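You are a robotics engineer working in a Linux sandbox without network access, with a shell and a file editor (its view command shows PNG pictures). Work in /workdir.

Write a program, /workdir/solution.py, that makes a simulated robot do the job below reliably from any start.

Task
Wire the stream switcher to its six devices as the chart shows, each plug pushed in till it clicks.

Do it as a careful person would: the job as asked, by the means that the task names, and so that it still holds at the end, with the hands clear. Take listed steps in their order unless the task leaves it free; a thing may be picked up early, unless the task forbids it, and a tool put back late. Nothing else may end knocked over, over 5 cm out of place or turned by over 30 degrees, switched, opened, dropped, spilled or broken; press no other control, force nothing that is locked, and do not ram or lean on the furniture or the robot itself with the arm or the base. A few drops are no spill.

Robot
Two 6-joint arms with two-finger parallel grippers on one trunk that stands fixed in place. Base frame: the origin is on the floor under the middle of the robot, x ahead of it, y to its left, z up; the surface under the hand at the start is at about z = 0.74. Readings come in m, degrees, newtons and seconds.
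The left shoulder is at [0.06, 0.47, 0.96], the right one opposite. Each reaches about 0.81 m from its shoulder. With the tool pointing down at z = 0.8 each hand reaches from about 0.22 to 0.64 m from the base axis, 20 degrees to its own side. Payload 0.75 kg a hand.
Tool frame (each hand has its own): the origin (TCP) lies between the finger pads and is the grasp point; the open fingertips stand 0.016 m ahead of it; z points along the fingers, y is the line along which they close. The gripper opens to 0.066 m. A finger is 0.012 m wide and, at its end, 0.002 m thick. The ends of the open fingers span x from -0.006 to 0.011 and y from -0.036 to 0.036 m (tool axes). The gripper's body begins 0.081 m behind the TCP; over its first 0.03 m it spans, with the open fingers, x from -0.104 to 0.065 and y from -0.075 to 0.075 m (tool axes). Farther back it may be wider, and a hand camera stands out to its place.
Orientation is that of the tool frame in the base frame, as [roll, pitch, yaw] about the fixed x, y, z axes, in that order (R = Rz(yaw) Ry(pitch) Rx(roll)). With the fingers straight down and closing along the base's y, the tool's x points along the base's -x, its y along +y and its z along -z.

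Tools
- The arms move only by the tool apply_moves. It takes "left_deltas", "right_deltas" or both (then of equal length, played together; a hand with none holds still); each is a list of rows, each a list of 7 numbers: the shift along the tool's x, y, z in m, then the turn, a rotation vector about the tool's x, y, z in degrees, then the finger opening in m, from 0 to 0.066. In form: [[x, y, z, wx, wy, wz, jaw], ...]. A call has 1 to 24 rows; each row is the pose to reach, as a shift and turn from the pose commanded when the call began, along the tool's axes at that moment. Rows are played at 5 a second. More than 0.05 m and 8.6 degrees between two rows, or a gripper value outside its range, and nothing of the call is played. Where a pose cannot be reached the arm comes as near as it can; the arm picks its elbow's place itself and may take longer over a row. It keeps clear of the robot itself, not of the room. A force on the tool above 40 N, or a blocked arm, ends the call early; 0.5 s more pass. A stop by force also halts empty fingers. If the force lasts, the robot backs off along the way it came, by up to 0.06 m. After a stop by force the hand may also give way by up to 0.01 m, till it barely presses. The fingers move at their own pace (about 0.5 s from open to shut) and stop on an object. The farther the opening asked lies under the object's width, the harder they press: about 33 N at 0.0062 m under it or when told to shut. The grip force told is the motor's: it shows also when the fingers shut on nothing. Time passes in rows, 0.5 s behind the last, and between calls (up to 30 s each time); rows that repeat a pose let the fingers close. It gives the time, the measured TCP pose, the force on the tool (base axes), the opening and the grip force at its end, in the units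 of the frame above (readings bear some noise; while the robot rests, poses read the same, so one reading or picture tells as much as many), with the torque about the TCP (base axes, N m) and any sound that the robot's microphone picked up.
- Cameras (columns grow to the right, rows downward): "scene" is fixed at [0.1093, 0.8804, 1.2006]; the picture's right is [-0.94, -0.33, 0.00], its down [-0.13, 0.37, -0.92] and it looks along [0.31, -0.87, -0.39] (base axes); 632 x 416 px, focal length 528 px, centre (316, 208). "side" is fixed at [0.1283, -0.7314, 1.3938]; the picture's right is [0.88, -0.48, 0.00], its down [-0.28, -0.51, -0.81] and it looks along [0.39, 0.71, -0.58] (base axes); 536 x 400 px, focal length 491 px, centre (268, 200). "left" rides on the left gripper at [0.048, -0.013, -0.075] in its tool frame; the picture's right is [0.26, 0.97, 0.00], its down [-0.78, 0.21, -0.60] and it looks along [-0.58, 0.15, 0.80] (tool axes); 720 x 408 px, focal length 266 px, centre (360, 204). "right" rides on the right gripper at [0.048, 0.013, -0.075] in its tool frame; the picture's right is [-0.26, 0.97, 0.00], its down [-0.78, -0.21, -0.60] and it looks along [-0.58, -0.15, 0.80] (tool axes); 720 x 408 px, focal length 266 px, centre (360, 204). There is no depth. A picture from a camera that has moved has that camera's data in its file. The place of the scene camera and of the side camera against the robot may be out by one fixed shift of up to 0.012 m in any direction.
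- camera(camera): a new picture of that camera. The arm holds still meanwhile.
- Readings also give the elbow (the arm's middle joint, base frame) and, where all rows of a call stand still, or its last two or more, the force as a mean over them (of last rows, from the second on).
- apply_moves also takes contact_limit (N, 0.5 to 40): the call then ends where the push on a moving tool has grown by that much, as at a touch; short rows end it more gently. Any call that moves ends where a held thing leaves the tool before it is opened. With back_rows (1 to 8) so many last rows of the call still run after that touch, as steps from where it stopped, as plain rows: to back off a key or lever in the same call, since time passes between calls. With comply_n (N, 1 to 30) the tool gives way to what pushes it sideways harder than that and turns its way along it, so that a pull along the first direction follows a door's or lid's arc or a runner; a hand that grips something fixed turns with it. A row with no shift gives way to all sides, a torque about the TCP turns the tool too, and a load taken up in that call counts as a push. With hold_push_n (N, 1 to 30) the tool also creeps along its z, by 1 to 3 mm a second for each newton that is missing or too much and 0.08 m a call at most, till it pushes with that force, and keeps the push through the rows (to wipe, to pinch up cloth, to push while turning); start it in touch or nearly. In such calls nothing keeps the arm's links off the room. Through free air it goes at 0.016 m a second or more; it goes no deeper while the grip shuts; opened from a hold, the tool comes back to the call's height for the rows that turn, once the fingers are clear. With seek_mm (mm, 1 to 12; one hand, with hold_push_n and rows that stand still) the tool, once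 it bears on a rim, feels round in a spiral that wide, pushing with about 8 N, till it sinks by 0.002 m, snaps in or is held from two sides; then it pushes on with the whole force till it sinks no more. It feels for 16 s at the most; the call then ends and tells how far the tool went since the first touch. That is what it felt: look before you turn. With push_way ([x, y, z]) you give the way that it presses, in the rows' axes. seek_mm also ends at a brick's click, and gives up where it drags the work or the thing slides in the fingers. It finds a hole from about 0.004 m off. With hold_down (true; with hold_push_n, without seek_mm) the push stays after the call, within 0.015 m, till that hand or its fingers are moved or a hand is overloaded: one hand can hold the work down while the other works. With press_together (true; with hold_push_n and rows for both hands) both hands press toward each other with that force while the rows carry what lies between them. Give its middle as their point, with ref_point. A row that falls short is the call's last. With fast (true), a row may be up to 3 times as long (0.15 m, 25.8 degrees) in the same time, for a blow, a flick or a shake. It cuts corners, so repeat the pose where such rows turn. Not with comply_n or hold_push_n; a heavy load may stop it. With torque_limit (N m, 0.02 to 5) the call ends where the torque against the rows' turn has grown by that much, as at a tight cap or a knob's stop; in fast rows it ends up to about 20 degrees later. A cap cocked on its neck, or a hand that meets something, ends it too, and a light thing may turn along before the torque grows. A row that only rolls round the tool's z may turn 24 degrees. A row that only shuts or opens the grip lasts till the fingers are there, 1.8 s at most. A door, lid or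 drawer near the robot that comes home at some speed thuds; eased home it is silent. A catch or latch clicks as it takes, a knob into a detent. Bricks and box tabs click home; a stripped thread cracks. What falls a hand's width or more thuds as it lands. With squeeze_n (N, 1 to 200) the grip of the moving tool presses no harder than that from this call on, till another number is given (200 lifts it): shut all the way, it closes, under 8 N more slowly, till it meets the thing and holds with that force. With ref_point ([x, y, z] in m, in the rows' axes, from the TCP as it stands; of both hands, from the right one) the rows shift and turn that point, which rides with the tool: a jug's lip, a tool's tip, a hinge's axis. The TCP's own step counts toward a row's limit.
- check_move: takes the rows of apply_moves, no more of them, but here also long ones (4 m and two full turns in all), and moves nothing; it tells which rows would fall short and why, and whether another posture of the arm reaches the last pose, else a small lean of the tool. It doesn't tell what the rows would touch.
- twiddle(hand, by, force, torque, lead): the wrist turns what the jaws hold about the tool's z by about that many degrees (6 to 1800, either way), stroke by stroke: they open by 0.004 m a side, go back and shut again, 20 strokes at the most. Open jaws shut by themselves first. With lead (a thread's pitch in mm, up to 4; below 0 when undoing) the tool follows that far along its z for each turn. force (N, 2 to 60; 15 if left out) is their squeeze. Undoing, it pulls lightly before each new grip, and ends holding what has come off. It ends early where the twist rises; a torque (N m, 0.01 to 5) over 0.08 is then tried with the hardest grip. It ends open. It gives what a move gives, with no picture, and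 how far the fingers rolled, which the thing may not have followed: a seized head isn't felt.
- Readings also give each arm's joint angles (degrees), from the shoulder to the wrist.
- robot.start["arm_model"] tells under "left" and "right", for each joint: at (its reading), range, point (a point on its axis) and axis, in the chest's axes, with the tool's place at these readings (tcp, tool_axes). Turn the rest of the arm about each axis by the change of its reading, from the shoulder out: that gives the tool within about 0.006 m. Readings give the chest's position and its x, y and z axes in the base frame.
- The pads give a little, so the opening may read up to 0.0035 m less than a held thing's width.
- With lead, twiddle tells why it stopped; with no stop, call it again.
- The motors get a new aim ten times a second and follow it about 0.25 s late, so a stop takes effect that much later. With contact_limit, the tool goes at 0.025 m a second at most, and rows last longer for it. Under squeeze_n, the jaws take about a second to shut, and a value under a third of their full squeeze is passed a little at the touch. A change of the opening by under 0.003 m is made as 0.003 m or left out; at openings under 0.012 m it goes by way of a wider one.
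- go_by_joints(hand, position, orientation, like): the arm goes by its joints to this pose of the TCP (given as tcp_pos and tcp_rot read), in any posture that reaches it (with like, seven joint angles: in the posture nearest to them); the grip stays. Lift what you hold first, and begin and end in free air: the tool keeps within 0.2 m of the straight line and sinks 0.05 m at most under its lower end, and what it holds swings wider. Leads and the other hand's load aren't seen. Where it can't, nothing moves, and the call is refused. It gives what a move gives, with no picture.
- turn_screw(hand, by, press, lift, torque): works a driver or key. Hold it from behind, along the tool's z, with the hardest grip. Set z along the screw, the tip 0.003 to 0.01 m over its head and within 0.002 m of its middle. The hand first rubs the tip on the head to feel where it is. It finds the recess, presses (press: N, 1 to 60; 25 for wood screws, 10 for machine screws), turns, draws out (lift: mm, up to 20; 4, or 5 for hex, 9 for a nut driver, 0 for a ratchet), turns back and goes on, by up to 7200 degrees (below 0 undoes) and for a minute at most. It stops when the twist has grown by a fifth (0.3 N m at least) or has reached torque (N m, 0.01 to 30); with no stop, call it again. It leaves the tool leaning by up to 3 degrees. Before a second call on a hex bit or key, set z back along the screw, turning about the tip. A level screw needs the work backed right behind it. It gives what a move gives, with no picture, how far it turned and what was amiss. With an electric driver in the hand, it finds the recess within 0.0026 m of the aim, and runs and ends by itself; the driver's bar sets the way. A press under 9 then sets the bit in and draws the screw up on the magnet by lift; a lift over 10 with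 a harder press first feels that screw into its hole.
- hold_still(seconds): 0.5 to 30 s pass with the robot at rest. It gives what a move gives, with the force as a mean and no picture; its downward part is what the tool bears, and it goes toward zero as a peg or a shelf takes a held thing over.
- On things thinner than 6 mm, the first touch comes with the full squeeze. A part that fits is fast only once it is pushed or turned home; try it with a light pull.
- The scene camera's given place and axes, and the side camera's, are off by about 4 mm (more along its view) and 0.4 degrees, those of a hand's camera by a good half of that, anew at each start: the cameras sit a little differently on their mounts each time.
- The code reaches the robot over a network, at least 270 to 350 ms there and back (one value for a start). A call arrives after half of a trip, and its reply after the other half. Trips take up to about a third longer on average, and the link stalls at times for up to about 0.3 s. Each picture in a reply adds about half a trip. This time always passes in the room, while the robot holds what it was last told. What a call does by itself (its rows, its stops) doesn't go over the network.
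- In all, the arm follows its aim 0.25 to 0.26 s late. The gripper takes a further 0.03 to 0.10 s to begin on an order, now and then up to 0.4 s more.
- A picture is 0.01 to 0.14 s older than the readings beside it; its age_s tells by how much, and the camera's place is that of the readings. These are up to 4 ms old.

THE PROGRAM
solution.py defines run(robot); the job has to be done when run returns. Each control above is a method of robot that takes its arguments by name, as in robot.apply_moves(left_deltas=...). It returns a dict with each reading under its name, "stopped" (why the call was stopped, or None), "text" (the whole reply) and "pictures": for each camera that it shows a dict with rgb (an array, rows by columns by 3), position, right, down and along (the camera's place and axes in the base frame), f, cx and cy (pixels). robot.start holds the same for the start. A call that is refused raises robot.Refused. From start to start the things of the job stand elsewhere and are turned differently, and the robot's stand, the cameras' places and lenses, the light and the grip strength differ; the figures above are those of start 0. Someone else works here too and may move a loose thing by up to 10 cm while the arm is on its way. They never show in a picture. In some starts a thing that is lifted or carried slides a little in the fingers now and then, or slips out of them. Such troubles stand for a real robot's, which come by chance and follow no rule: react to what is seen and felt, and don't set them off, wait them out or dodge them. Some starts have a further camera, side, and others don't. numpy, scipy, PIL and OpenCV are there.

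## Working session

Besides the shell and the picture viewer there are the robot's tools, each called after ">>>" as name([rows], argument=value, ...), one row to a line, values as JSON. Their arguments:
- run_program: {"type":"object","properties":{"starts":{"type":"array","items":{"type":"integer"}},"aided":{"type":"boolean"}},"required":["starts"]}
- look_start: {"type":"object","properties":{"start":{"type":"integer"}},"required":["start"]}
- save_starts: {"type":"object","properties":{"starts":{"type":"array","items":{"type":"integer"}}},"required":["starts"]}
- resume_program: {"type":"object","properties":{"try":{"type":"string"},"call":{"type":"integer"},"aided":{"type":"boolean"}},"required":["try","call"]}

Start 0 reads:
time: 0.0
left_tcp_pos: [0.3272, 0.1345, 1.0445]
left_tcp_rot: [179.0, -0.8, 179.8]
left_contact_force: [0.1, -0.4, 0.1]
left_moment: [0.01, 0.01, 0.0]
left_gripper_width: 0.0659
left_grasp_force: 0.1
left_joint angles: [51.5, 14.7, 0.0, 73.6, 0.1, 93.1, 51.2]
left_elbow: [0.143, 0.3662, 1.2349]
right_tcp_pos: [0.2715, -0.0997, 1.0701]
right_tcp_rot: [-178.9, -0.6, -179.7]
right_contact_force: [0.0, 0.9, -0.3]
right_moment: [-0.01, 0.08, -0.03]
right_gripper_width: 0.0659
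right_grasp_force: 0.0
right_joint angles: [60.2, 14.5, 0.0, 68.9, 0.0, 97.8, 59.9]
right_elbow: [0.1261, -0.3548, 1.235]
chest position: [0.0001, -0.0, 0.96]
chest axes: [[1.0, 0.0, 0.0], [0.0, 1.0, 0.0], [0.0, 0.0, 1.0]]
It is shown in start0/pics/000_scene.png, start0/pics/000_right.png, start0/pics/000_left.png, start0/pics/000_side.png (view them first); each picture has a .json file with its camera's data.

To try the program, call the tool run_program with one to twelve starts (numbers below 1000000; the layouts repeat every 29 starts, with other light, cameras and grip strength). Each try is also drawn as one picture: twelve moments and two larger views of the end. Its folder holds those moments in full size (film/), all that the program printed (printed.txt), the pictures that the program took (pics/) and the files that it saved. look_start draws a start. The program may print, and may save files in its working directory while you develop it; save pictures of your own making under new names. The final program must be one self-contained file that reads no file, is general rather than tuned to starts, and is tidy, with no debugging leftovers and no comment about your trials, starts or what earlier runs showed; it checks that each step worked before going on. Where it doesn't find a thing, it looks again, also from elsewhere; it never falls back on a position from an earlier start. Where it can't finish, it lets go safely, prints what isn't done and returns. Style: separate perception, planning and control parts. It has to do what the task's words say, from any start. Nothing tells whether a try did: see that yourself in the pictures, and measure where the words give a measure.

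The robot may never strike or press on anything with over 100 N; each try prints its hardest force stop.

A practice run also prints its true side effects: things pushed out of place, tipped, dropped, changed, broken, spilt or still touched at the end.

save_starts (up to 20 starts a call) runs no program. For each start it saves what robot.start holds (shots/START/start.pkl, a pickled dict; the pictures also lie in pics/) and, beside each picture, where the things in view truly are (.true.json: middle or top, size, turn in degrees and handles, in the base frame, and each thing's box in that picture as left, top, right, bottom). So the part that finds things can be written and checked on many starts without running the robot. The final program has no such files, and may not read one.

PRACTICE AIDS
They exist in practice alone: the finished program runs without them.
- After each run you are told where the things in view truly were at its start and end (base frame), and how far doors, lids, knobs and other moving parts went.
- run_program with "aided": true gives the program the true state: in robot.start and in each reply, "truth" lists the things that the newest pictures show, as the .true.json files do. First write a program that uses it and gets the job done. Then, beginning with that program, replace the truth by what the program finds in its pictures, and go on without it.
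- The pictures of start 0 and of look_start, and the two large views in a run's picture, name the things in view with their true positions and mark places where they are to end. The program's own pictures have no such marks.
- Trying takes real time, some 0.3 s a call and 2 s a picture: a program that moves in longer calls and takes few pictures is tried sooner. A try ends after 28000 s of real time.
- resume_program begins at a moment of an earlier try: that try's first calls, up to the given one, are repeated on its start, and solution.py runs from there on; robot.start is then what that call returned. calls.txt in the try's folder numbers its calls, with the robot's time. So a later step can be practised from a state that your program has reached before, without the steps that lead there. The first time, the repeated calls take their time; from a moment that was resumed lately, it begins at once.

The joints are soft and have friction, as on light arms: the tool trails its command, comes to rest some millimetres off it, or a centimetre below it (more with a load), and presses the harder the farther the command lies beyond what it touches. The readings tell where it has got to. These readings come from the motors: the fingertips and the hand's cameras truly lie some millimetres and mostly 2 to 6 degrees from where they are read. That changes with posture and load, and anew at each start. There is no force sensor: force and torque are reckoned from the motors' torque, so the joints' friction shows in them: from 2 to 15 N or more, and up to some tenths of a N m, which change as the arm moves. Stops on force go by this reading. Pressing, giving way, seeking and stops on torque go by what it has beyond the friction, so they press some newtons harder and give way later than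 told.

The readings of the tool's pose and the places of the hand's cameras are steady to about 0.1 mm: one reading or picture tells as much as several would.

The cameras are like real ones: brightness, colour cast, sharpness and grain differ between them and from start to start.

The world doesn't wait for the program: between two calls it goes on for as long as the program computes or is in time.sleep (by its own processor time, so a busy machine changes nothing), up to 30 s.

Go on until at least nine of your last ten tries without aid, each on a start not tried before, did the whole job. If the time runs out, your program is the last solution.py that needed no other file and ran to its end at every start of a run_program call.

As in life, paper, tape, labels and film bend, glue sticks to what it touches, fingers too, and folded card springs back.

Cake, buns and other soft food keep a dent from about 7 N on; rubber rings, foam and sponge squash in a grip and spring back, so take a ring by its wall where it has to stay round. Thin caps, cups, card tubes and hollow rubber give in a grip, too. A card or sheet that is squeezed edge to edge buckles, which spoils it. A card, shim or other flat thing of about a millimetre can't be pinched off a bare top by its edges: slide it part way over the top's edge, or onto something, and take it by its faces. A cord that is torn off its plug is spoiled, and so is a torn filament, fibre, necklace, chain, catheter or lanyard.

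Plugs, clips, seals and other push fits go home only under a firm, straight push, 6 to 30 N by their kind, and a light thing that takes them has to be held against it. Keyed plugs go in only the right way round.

```bash
cd /workdir && ls -laR . | head -50 && cat start0/pics/*.json && nproc && free -g && python3 -V
```

```text
.:
total 16
drwxr-xr-x  4 agent agent 4096 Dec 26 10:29 .
drwxr-xr-x 22 root  root  4096 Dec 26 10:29 ..
drwxr-xr-x  2 agent agent 4096 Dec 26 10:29 pics
drwxr-xr-x  3 agent agent 4096 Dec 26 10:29 start0

./pics:
total 8
drwxr-xr-x 2 agent agent 4096 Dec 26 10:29 .
drwxr-xr-x 4 agent agent 4096 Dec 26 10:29 ..

./start0:
total 12
drwxr-xr-x 3 agent agent 4096 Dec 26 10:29 .
drwxr-xr-x 4 agent agent 4096 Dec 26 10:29 ..
drwxr-xr-x 2 agent agent 4096 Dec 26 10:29 pics

./start0/pics:
total 1648
drwxr-xr-x 2 agent agent   4096 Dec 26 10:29 .
drwxr-xr-x 3 agent agent   4096 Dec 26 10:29 ..
-rw-r--r-- 1 agent agent    198 Jan  1  1970 000_left.json
-rw-r--r-- 1 agent agent 417030 Jan  1  1970 000_left.png
-rw-r--r-- 1 agent agent    199 Jan  1  1970 000_right.json
-rw-r--r-- 1 agent agent 417403 Jan  1  1970 000_right.png
-rw-r--r-- 1 agent agent    198 Jan  1  1970 000_scene.json
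-rw-r--r-- 1 agent agent 429362 Jan  1  1970 000_scene.png
-rw-r--r-- 1 agent agent    199 Jan  1  1970 000_side.json
-rw-r--r-- 1 agent agent 395271 Jan  1  1970 000_side.png
{"position": [0.2806, 0.1205, 1.1207], "right": [-0.2525, 0.9674, 0.0202], "down": [0.7857, 0.1928, 0.5879], "along": [0.5648, 0.1642, -0.8088], "f": 266.0, "cx": 360.0, "cy": 204.0, "age_s": 0.109}{"position": [0.2245, -0.0856, 1.1459], "right": [0.2512, 0.9677, -0.0218], "down": [0.7837, -0.1901, 0.5914], "along": [0.5681, -0.1657, -0.8061], "f": 266.0, "cx": 360.0, "cy": 204.0, "age_s": 0.1}{"position": [0.1093, 0.8804, 1.2006], "right": [-0.9436, -0.3312, 0.0], "down": [-0.1288, 0.367, -0.9213], "along": [0.3051, -0.8693, -0.3889], "f": 528.4, "cx": 316.0, "cy": 208.0, "age_s": 0.106}{"position": [0.1283, -0.7314, 1.3938], "right": [0.8767, -0.4811, 0.0], "down": [-0.2792, -0.5089, -0.8143], "along": [0.3917, 0.7139, -0.5804], "f": 490.8, "cx": 268.0, "cy": 200.0, "age_s": 0.111}2
               total        used        free      shared  buff/cache   available
Mem:               3           0           3           0           0           3
Swap:              0           0           0
Python 3.13.15
```

View /workdir/start0/pics/000_scene.png

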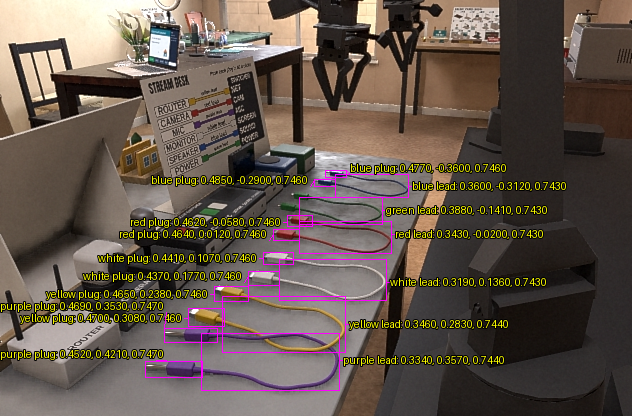

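View /workdir/start0/pics/000_right.png

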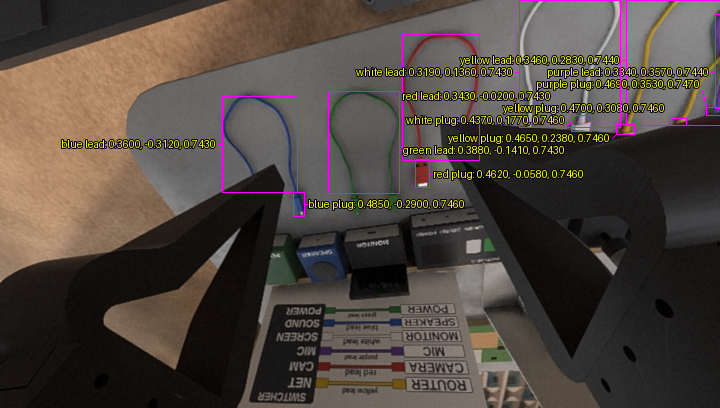

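View /workdir/start0/pics/000_left.png

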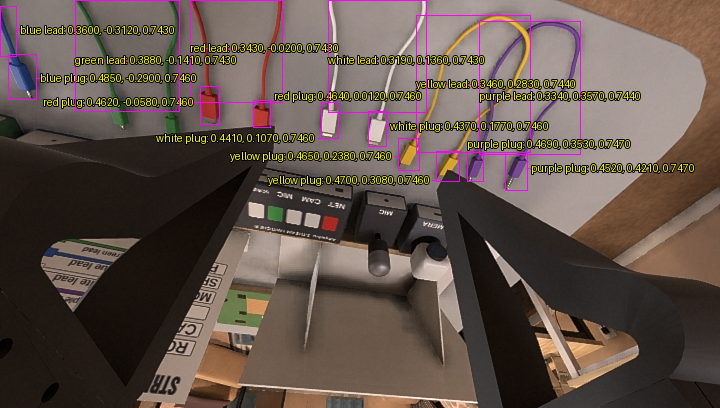

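View /workdir/start0/pics/000_side.png

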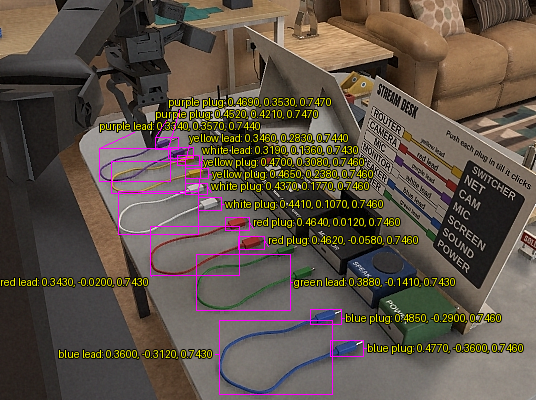

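>>> save_starts(starts=[0,1,2,3,4,5,6,7,8,9,10,11,12,13,14])

```text
shots/0: start.pkl, pics/000_scene.true.json, pics/000_right.true.json, pics/000_left.true.json, pics/000_side.true.json
shots/1: start.pkl, pics/000_scene.true.json, pics/000_right.true.json, pics/000_left.true.json, pics/000_side.true.json
shots/2: start.pkl, pics/000_scene.true.json, pics/000_right.true.json, pics/000_left.true.json, pics/000_side.true.json
shots/3: start.pkl, pics/000_scene.true.json, pics/000_right.true.json, pics/000_left.true.json, pics/000_side.true.json
shots/4: start.pkl, pics/000_scene.true.json, pics/000_right.true.json, pics/000_left.true.json, pics/000_side.true.json
shots/5: start.pkl, pics/000_scene.true.json, pics/000_right.true.json, pics/000_left.true.json, pics/000_side.true.json
shots/6: start.pkl, pics/000_scene.true.json, pics/000_right.true.json, pics/000_left.true.json, pics/000_side.true.json
shots/7: start.pkl, pics/000_scene.true.json, pics/000_right.true.json, pics/000_left.true.json, pics/000_side.true.json
shots/8: start.pkl, pics/000_scene.true.json, pics/000_right.true.json, pics/000_left.true.json, pics/000_side.true.json
shots/9: start.pkl, pics/000_scene.true.json, pics/000_right.true.json, pics/000_left.true.json, pics/000_side.true.json
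shots/10: start.pkl, pics/000_scene.true.json, pics/000_right.true.json, pics/000_left.true.json, pics/000_side.true.json
shots/11: start.pkl, pics/000_scene.true.json, pics/000_right.true.json, pics/000_left.true.json, pics/000_side.true.json
shots/12: start.pkl, pics/000_scene.true.json, pics/000_right.true.json, pics/000_left.true.json, pics/000_side.true.json
shots/13: start.pkl, pics/000_scene.true.json, pics/000_right.true.json, pics/000_left.true.json, pics/000_side.true.json
shots/14: start.pkl, pics/000_scene.true.json, pics/000_right.true.json, pics/000_left.true.json, pics/000_side.true.json
```

```bash
cd /workdir && ls -R shots/0 && for f in shots/0/pics/*.true.json; do echo $f; cat $f; echo; done; python3 -c "
import pickle
d=pickle.load(open('shots/0/start.pkl','rb'))
for k,v in d.items():
    if k!='pictures': print(k,':',v)
print(d['pictures'].keys())
print({k:(v if k!='rgb' else v.shape) for k,v in d['pictures']['scene'].items()})
"; pip list 2>/dev/null
```

```text
shots/0:
pics
start.pkl

shots/0/pics:
000_left.json
000_left.png
000_left.true.json
000_right.json
000_right.png
000_right.true.json
000_scene.json
000_scene.png
000_scene.true.json
000_side.json
000_side.png
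000_side.true.json
shots/0/pics/000_left.true.json
{"time_s": 0.0, "things": [{"name": "yellow lead", "centre": [0.346, 0.283, 0.744], "corners": [[0.286, 0.322, 0.746], [0.28, 0.258, 0.744], [0.437, 0.241, 0.747], [0.442, 0.31, 0.746]], "top_z": 0.747, "box": [416, 15, 530, 152]}, {"name": "yellow plug", "centre": [0.47, 0.308, 0.746], "size": [0.016, 0.013, 0.057], "yaw": -94.0, "tilt": 90, "foot_top_z": [0.74, 0.753], "box": [436, 151, 459, 181]}, {"name": "yellow plug", "centre": [0.465, 0.238, 0.746], "size": [0.016, 0.013, 0.057], "yaw": -94.0, "tilt": 90, "foot_top_z": [0.74, 0.753], "box": [398, 138, 419, 170]}, {"name": "red lead", "centre": [0.343, -0.02, 0.743], "corners": [[0.286, 0.02, 0.742], [0.277, -0.048, 0.742], [0.436, -0.057, 0.746], [0.438, 0.013, 0.746]], "top_z": 0.746, "box": [190, 0, 282, 102]}, {"name": "red plug", "centre": [0.464, 0.012, 0.746], "size": [0.02, 0.012, 0.053], "yaw": -92.0, "tilt": 90, "foot_top_z": [0.74, 0.752], "box": [253, 100, 270, 127]}, {"name": "red plug", "centre": [0.462, -0.058, 0.746], "size": [0.02, 0.012, 0.053], "yaw": -92.0, "tilt": 90, "foot_top_z": [0.74, 0.752], "box": [200, 86, 219, 124]}, {"name": "purple lead", "centre": [0.334, 0.357, 0.744], "corners": [[0.417, 0.413, 0.747], [0.265, 0.376, 0.742], [0.279, 0.313, 0.742], [0.434, 0.345, 0.748]], "top_z": 0.748, "box": [479, 21, 580, 154]}, {"name": "purple plug", "centre": [0.452, 0.421, 0.747], "size": [0.014, 0.014, 0.074], "yaw": -76.0, "tilt": 90, "foot_top_z": [0.74, 0.754], "box": [505, 152, 527, 190]}, {"name": "purple plug", "centre": [0.469, 0.353, 0.747], "size": [0.014, 0.014, 0.074], "yaw": -77.0, "tilt": 88, "foot_top_z": [0.739, 0.755], "box": [467, 152, 483, 181]}, {"name": "white lead", "centre": [0.319, 0.136, 0.743], "corners": [[0.411, 0.176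, 0.746], [0.264, 0.173, 0.742], [0.259, 0.098, 0.742], [0.415, 0.106, 0.746]], "top_z": 0.746, "box": [328, 0, 426, 112]}, {"name": "white plug", "centre": [0.437, 0.177, 0.746], "size": [0.02, 0.012, 0.053], "yaw": -87.0, "tilt": 90, "foot_top_z": [0.74, 0.752], "box": [368, 111, 386, 146]}, {"name": "white plug", "centre": [0.441, 0.107, 0.746], "size": [0.02, 0.012, 0.053], "yaw": -87.0, "tilt": 90, "foot_top_z": [0.74, 0.752], "box": [321, 102, 338, 138]}, {"name": "blue lead", "centre": [0.36, -0.312, 0.743], "corners": [[0.307, -0.268, 0.742], [0.307, -0.349, 0.742], [0.45, -0.357, 0.746], [0.457, -0.287, 0.746]], "top_z": 0.746, "box": [0, 6, 16, 56]}, {"name": "blue plug", "centre": [0.485, -0.29, 0.746], "size": [0.012, 0.012, 0.058], "yaw": -96.0, "tilt": 90, "foot_top_z": [0.74, 0.752], "box": [8, 54, 36, 99]}, {"name": "blue plug", "centre": [0.477, -0.36, 0.746], "size": [0.012, 0.012, 0.058], "yaw": -96.0, "tilt": 90, "foot_top_z": [0.74, 0.752]}, {"name": "green lead", "centre": [0.388, -0.141, 0.743], "corners": [[0.337, -0.098, 0.742], [0.324, -0.172, 0.742], [0.479, -0.182, 0.746], [0.484, -0.112, 0.746]], "top_z": 0.746, "box": [75, 0, 179, 111]}]}
shots/0/pics/000_right.true.json
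{"time_s": 0.0, "things": [{"name": "yellow lead", "centre": [0.346, 0.283, 0.744], "corners": [[0.286, 0.322, 0.746], [0.28, 0.258, 0.744], [0.437, 0.241, 0.747], [0.442, 0.31, 0.746]], "top_z": 0.747, "box": [626, 0, 720, 125]}, {"name": "yellow plug", "centre": [0.47, 0.308, 0.746], "size": [0.016, 0.013, 0.057], "yaw": -94.0, "tilt": 90, "foot_top_z": [0.74, 0.753], "box": [671, 118, 686, 125]}, {"name": "yellow plug", "centre": [0.465, 0.238, 0.746], "size": [0.016, 0.013, 0.057], "yaw": -94.0, "tilt": 90, "foot_top_z": [0.74, 0.753], "box": [616, 124, 634, 134]}, {"name": "red lead", "centre": [0.343, -0.02, 0.743], "corners": [[0.286, 0.02, 0.742], [0.277, -0.048, 0.742], [0.436, -0.057, 0.746], [0.438, 0.013, 0.746]], "top_z": 0.746, "box": [402, 34, 479, 160]}, {"name": "red plug", "centre": [0.464, 0.012, 0.746], "size": [0.02, 0.012, 0.053], "yaw": -92.0, "tilt": 90, "foot_top_z": [0.74, 0.752]}, {"name": "red plug", "centre": [0.462, -0.058, 0.746], "size": [0.02, 0.012, 0.053], "yaw": -92.0, "tilt": 90, "foot_top_z": [0.74, 0.752], "box": [415, 159, 429, 187]}, {"name": "purple lead", "centre": [0.334, 0.357, 0.744], "corners": [[0.417, 0.413, 0.747], [0.265, 0.376, 0.742], [0.279, 0.313, 0.742], [0.434, 0.345, 0.748]], "top_z": 0.748, "box": [715, 14, 720, 108]}, {"name": "purple plug", "centre": [0.452, 0.421, 0.747], "size": [0.014, 0.014, 0.074], "yaw": -76.0, "tilt": 90, "foot_top_z": [0.74, 0.754]}, {"name": "purple plug", "centre": [0.469, 0.353, 0.747], "size": [0.014, 0.014, 0.074], "yaw": -77.0, "tilt": 88, "foot_top_z": [0.739, 0.755], "box": [706, 107, 720, 115]}, {"name": "white lead", "centre": [0.319, 0.136, 0.743], "corners": [[0.411, 0.176, 0.746], [0.264, 0.173, 0.742], [0.259, 0.098, 0.742], [0.415, 0.106, 0.746]], "top_z": 0.746, "box": [519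, 0, 620, 127]}, {"name": "white plug", "centre": [0.437, 0.177, 0.746], "size": [0.02, 0.012, 0.053], "yaw": -87.0, "tilt": 90, "foot_top_z": [0.74, 0.752], "box": [571, 115, 591, 131]}, {"name": "white plug", "centre": [0.441, 0.107, 0.746], "size": [0.02, 0.012, 0.053], "yaw": -87.0, "tilt": 90, "foot_top_z": [0.74, 0.752]}, {"name": "blue lead", "centre": [0.36, -0.312, 0.743], "corners": [[0.307, -0.268, 0.742], [0.307, -0.349, 0.742], [0.45, -0.357, 0.746], [0.457, -0.287, 0.746]], "top_z": 0.746, "box": [222, 96, 297, 192]}, {"name": "blue plug", "centre": [0.485, -0.29, 0.746], "size": [0.012, 0.012, 0.058], "yaw": -96.0, "tilt": 90, "foot_top_z": [0.74, 0.752], "box": [293, 192, 304, 216]}, {"name": "blue plug", "centre": [0.477, -0.36, 0.746], "size": [0.012, 0.012, 0.058], "yaw": -96.0, "tilt": 90, "foot_top_z": [0.74, 0.752]}, {"name": "green lead", "centre": [0.388, -0.141, 0.743], "corners": [[0.337, -0.098, 0.742], [0.324, -0.172, 0.742], [0.479, -0.182, 0.746], [0.484, -0.112, 0.746]], "top_z": 0.746, "box": [328, 91, 399, 193]}]}
shots/0/pics/000_scene.true.json
{"time_s": 0.0, "things": [{"name": "yellow lead", "centre": [0.346, 0.283, 0.744], "corners": [[0.286, 0.322, 0.746], [0.28, 0.258, 0.744], [0.437, 0.241, 0.747], [0.442, 0.31, 0.746]], "top_z": 0.747, "box": [222, 296, 345, 352]}, {"name": "yellow plug", "centre": [0.47, 0.308, 0.746], "size": [0.016, 0.013, 0.057], "yaw": -94.0, "tilt": 90, "foot_top_z": [0.74, 0.753], "box": [188, 308, 224, 326]}, {"name": "yellow plug", "centre": [0.465, 0.238, 0.746], "size": [0.016, 0.013, 0.057], "yaw": -94.0, "tilt": 90, "foot_top_z": [0.74, 0.753], "box": [214, 286, 248, 301]}, {"name": "red lead", "centre": [0.343, -0.02, 0.743], "corners": [[0.286, 0.02, 0.742], [0.277, -0.048, 0.742], [0.436, -0.057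, 0.746], [0.438, 0.013, 0.746]], "top_z": 0.746, "box": [299, 221, 391, 253]}, {"name": "red plug", "centre": [0.464, 0.012, 0.746], "size": [0.02, 0.012, 0.053], "yaw": -92.0, "tilt": 90, "foot_top_z": [0.74, 0.752], "box": [273, 229, 299, 240]}, {"name": "red plug", "centre": [0.462, -0.058, 0.746], "size": [0.02, 0.012, 0.053], "yaw": -92.0, "tilt": 90, "foot_top_z": [0.74, 0.752], "box": [287, 215, 312, 226]}, {"name": "purple lead", "centre": [0.334, 0.357, 0.744], "corners": [[0.417, 0.413, 0.747], [0.265, 0.376, 0.742], [0.279, 0.313, 0.742], [0.434, 0.345, 0.748]], "top_z": 0.748, "box": [201, 333, 339, 390]}, {"name": "purple plug", "centre": [0.452, 0.421, 0.747], "size": [0.014, 0.014, 0.074], "yaw": -76.0, "tilt": 90, "foot_top_z": [0.74, 0.754], "box": [145, 361, 202, 377]}, {"name": "purple plug", "centre": [0.469, 0.353, 0.747], "size": [0.014, 0.014, 0.074], "yaw": -77.0, "tilt": 88, "foot_top_z": [0.739, 0.755], "box": [164, 328, 217, 342]}, {"name": "white lead", "centre": [0.319, 0.136, 0.743], "corners": [[0.411, 0.176, 0.746], [0.264, 0.173, 0.742], [0.259, 0.098, 0.742], [0.415, 0.106, 0.746]], "top_z": 0.746, "box": [279, 259, 386, 300]}, {"name": "white plug", "centre": [0.437, 0.177, 0.746], "size": [0.02, 0.012, 0.053], "yaw": -87.0, "tilt": 90, "foot_top_z": [0.74, 0.752], "box": [248, 271, 279, 285]}, {"name": "white plug", "centre": [0.441, 0.107, 0.746], "size": [0.02, 0.012, 0.053], "yaw": -87.0, "tilt": 90, "foot_top_z": [0.74, 0.752], "box": [263, 252, 293, 264]}, {"name": "blue lead", "centre": [0.36, -0.312, 0.743], "corners": [[0.307, -0.268, 0.742], [0.307, -0.349, 0.742], [0.45, -0.357, 0.746], [0.457, -0.287, 0.746]], "top_z": 0.746, "box": [335, 174, 408, 197]}, {"name": "blue plug", "centre": [0.485, -0.29, 0.746], "size": [0.012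, 0.012, 0.058], "yaw": -96.0, "tilt": 90, "foot_top_z": [0.74, 0.752], "box": [314, 179, 335, 186]}, {"name": "blue plug", "centre": [0.477, -0.36, 0.746], "size": [0.012, 0.012, 0.058], "yaw": -96.0, "tilt": 90, "foot_top_z": [0.74, 0.752], "box": [325, 170, 346, 177]}, {"name": "green lead", "centre": [0.388, -0.141, 0.743], "corners": [[0.337, -0.098, 0.742], [0.324, -0.172, 0.742], [0.479, -0.182, 0.746], [0.484, -0.112, 0.746]], "top_z": 0.746, "box": [299, 197, 382, 224]}]}
shots/0/pics/000_side.true.json
{"time_s": 0.0, "things": [{"name": "yellow lead", "centre": [0.346, 0.283, 0.744], "corners": [[0.286, 0.322, 0.746], [0.28, 0.258, 0.744], [0.437, 0.241, 0.747], [0.442, 0.31, 0.746]], "top_z": 0.747, "box": [111, 161, 185, 193]}, {"name": "yellow plug", "centre": [0.47, 0.308, 0.746], "size": [0.016, 0.013, 0.057], "yaw": -94.0, "tilt": 90, "foot_top_z": [0.74, 0.753], "box": [177, 155, 199, 165]}, {"name": "yellow plug", "centre": [0.465, 0.238, 0.746], "size": [0.016, 0.013, 0.057], "yaw": -94.0, "tilt": 90, "foot_top_z": [0.74, 0.753], "box": [185, 168, 208, 178]}, {"name": "red lead", "centre": [0.343, -0.02, 0.743], "corners": [[0.286, 0.02, 0.742], [0.277, -0.048, 0.742], [0.436, -0.057, 0.746], [0.438, 0.013, 0.746]], "top_z": 0.746, "box": [150, 226, 239, 275]}, {"name": "red plug", "centre": [0.464, 0.012, 0.746], "size": [0.02, 0.012, 0.053], "yaw": -92.0, "tilt": 90, "foot_top_z": [0.74, 0.752], "box": [225, 217, 249, 230]}, {"name": "red plug", "centre": [0.462, -0.058, 0.746], "size": [0.02, 0.012, 0.053], "yaw": -92.0, "tilt": 90, "foot_top_z": [0.74, 0.752], "box": [238, 236, 264, 249]}, {"name": "purple lead", "centre": [0.334, 0.357, 0.744], "corners": [[0.417, 0.413, 0.747], [0.265, 0.376, 0.742], [0.279, 0.313, 0.742], [0.434, 0.345, 0.748]],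 "top_z": 0.748, "box": [99, 148, 170, 181]}, {"name": "purple plug", "centre": [0.452, 0.421, 0.747], "size": [0.014, 0.014, 0.074], "yaw": -76.0, "tilt": 90, "foot_top_z": [0.74, 0.754], "box": [155, 137, 178, 149]}, {"name": "purple plug", "centre": [0.469, 0.353, 0.747], "size": [0.014, 0.014, 0.074], "yaw": -77.0, "tilt": 88, "foot_top_z": [0.739, 0.755], "box": [168, 147, 193, 158]}, {"name": "white lead", "centre": [0.319, 0.136, 0.743], "corners": [[0.411, 0.176, 0.746], [0.264, 0.173, 0.742], [0.259, 0.098, 0.742], [0.415, 0.106, 0.746]], "top_z": 0.746, "box": [118, 191, 198, 234]}, {"name": "white plug", "centre": [0.437, 0.177, 0.746], "size": [0.02, 0.012, 0.053], "yaw": -87.0, "tilt": 90, "foot_top_z": [0.74, 0.752], "box": [185, 183, 207, 194]}, {"name": "white plug", "centre": [0.441, 0.107, 0.746], "size": [0.02, 0.012, 0.053], "yaw": -87.0, "tilt": 90, "foot_top_z": [0.74, 0.752], "box": [198, 197, 221, 210]}, {"name": "blue lead", "centre": [0.36, -0.312, 0.743], "corners": [[0.307, -0.268, 0.742], [0.307, -0.349, 0.742], [0.45, -0.357, 0.746], [0.457, -0.287, 0.746]], "top_z": 0.746, "box": [219, 320, 332, 394]}, {"name": "blue plug", "centre": [0.485, -0.29, 0.746], "size": [0.012, 0.012, 0.058], "yaw": -96.0, "tilt": 90, "foot_top_z": [0.74, 0.752], "box": [310, 309, 341, 324]}, {"name": "blue plug", "centre": [0.477, -0.36, 0.746], "size": [0.012, 0.012, 0.058], "yaw": -96.0, "tilt": 90, "foot_top_z": [0.74, 0.752], "box": [330, 340, 363, 356]}, {"name": "green lead", "centre": [0.388, -0.141, 0.743], "corners": [[0.337, -0.098, 0.742], [0.324, -0.172, 0.742], [0.479, -0.182, 0.746], [0.484, -0.112, 0.746]], "top_z": 0.746, "box": [196, 254, 290, 310]}]}
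stopped : None
text : time: 0.0
left_tcp_pos: [0.3272, 0.1345, 1.0445]
left_tcp_rot: [179.0, -0.8, 179.8]
left_contact_force: [0.1, -0.4, 0.1]
left_moment: [0.01, 0.01, 0.0]
left_gripper_width: 0.0659
left_grasp_force: 0.1
left_joint angles: [51.5, 14.7, 0.0, 73.6, 0.1, 93.1, 51.2]
left_elbow: [0.143, 0.3662, 1.2349]
right_tcp_pos: [0.2715, -0.0997, 1.0701]
right_tcp_rot: [-178.9, -0.6, -179.7]
right_contact_force: [0.0, 0.9, -0.3]
right_moment: [-0.01, 0.08, -0.03]
right_gripper_width: 0.0659
right_grasp_force: 0.0
right_joint angles: [60.2, 14.5, 0.0, 68.9, 0.0, 97.8, 59.9]
right_elbow: [0.1261, -0.3548, 1.235]
chest position: [0.0001, -0.0, 0.96]
chest axes: [[1.0, 0.0, 0.0], [0.0, 1.0, 0.0], [0.0, 0.0, 1.0]]
time : 0.0
left_tcp_pos : [0.3272, 0.1345, 1.0445]
left_tcp_rot : [179.0, -0.8, 179.8]
left_contact_force : [0.1, -0.4, 0.1]
left_moment : [0.01, 0.01, 0.0]
left_gripper_width : 0.0659
left_grasp_force : 0.1
left_joint angles : [51.5, 14.7, 0.0, 73.6, 0.1, 93.1, 51.2]
left_elbow : [0.143, 0.3662, 1.2349]
right_tcp_pos : [0.2715, -0.0997, 1.0701]
right_tcp_rot : [-178.9, -0.6, -179.7]
right_contact_force : [0.0, 0.9, -0.3]
right_moment : [-0.01, 0.08, -0.03]
right_gripper_width : 0.0659
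right_grasp_force : 0.0
right_joint angles : [60.2, 14.5, 0.0, 68.9, 0.0, 97.8, 59.9]
right_elbow : [0.1261, -0.3548, 1.235]
chest position : [0.0001, -0.0, 0.96]
chest axes : [[1.0, 0.0, 0.0], [0.0, 1.0, 0.0], [0.0, 0.0, 1.0]]
arm_model : {'left': {'at': [51.46, 14.67, 0.0, 73.57, 0.06, 93.08, 51.22], 'range': [[-175.0, 175.0], [-104.0, 70.0], [0.0, 0.0], [2.0, 178.0], [-175.0, 175.0], [-105.0, 126.0], [-175.0, 175.0]], 'point': [[0.06, 0.47, -0.048], [0.06, 0.47, 0.0], [0.06, 0.47, 0.0], [0.1432, 0.3655, 0.2751], [0.2678, 0.2092, 0.2813], [0.3301, 0.131, 0.2843], [0.3285, 0.1328, 0.1796]], 'axis': [[0.0, 0.0, -1.0], [0.7821, 0.6231, 0.0], [0.0, 0.0, 0.0], [0.7821, 0.6231, 0.0], [-0.6228, 0.7818, -0.0307], [0.7822, 0.6231, -0.0011], [0.0152, -0.0174, 0.9997]], 'slides': [False, False, False, False, False, False, False], 'tcp': [0.3271, 0.1344, 0.0846], 'tool_axes': [[-0.9999, 0.0033, 0.0145], [0.0035, 0.9998, 0.0173], [-0.0144, 0.0174, -0.9997]]}, 'right': {'at': [60.25, 14.52, 0.0, 68.91, 0.04, 97.83, 59.91], 'range': [[-175.0, 175.0], [-104.0, 70.0], [0.0, 0.0], [2.0, 178.0], [-175.0, 175.0], [-105.0, 126.0], [-175.0, 175.0]], 'point': [[0.06, -0.47, -0.0481], [0.06, -0.47, 0.0], [0.06, -0.47, 0.0], [0.1259, -0.3547, 0.2755], [0.2245, -0.1822, 0.2984], [0.2738, -0.0959, 0.3098], [0.2726, -0.0979, 0.2051]], 'axis': [[0.0, 0.0, 1.0], [-0.8682, 0.4963, 0.0], [0.0, 0.0, 0.0], [-0.8682, 0.4963, 0.0], [0.493, 0.8625, 0.1145], [-0.8682, 0.4962, 0.0006], [-0.0114, -0.0187, -0.9998]], 'slides': [False, False, False, False, False, False, False], 'tcp': [0.2716, -0.0997, 0.1101], 'tool_axes': [[-0.9999, -0.005, 0.0107], [-0.0052, 0.9998, -0.0187], [-0.0107, -0.0187, -0.9998]]}}
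dict_keys(['scene', 'right', 'left', 'side'])
{'position': array([0.1093, 0.8804, 1.2006]), 'right': array([-0.9436, -0.3312,  0.    ]), 'down': array([-0.1288,  0.367 , -0.9213]), 'along': array([ 0.3051, -0.8693, -0.3889]), 'f': 528.4, 'cx': 316.0, 'cy': 208.0, 'age_s': 0.106, 'rgb': (416, 632, 3)}
```

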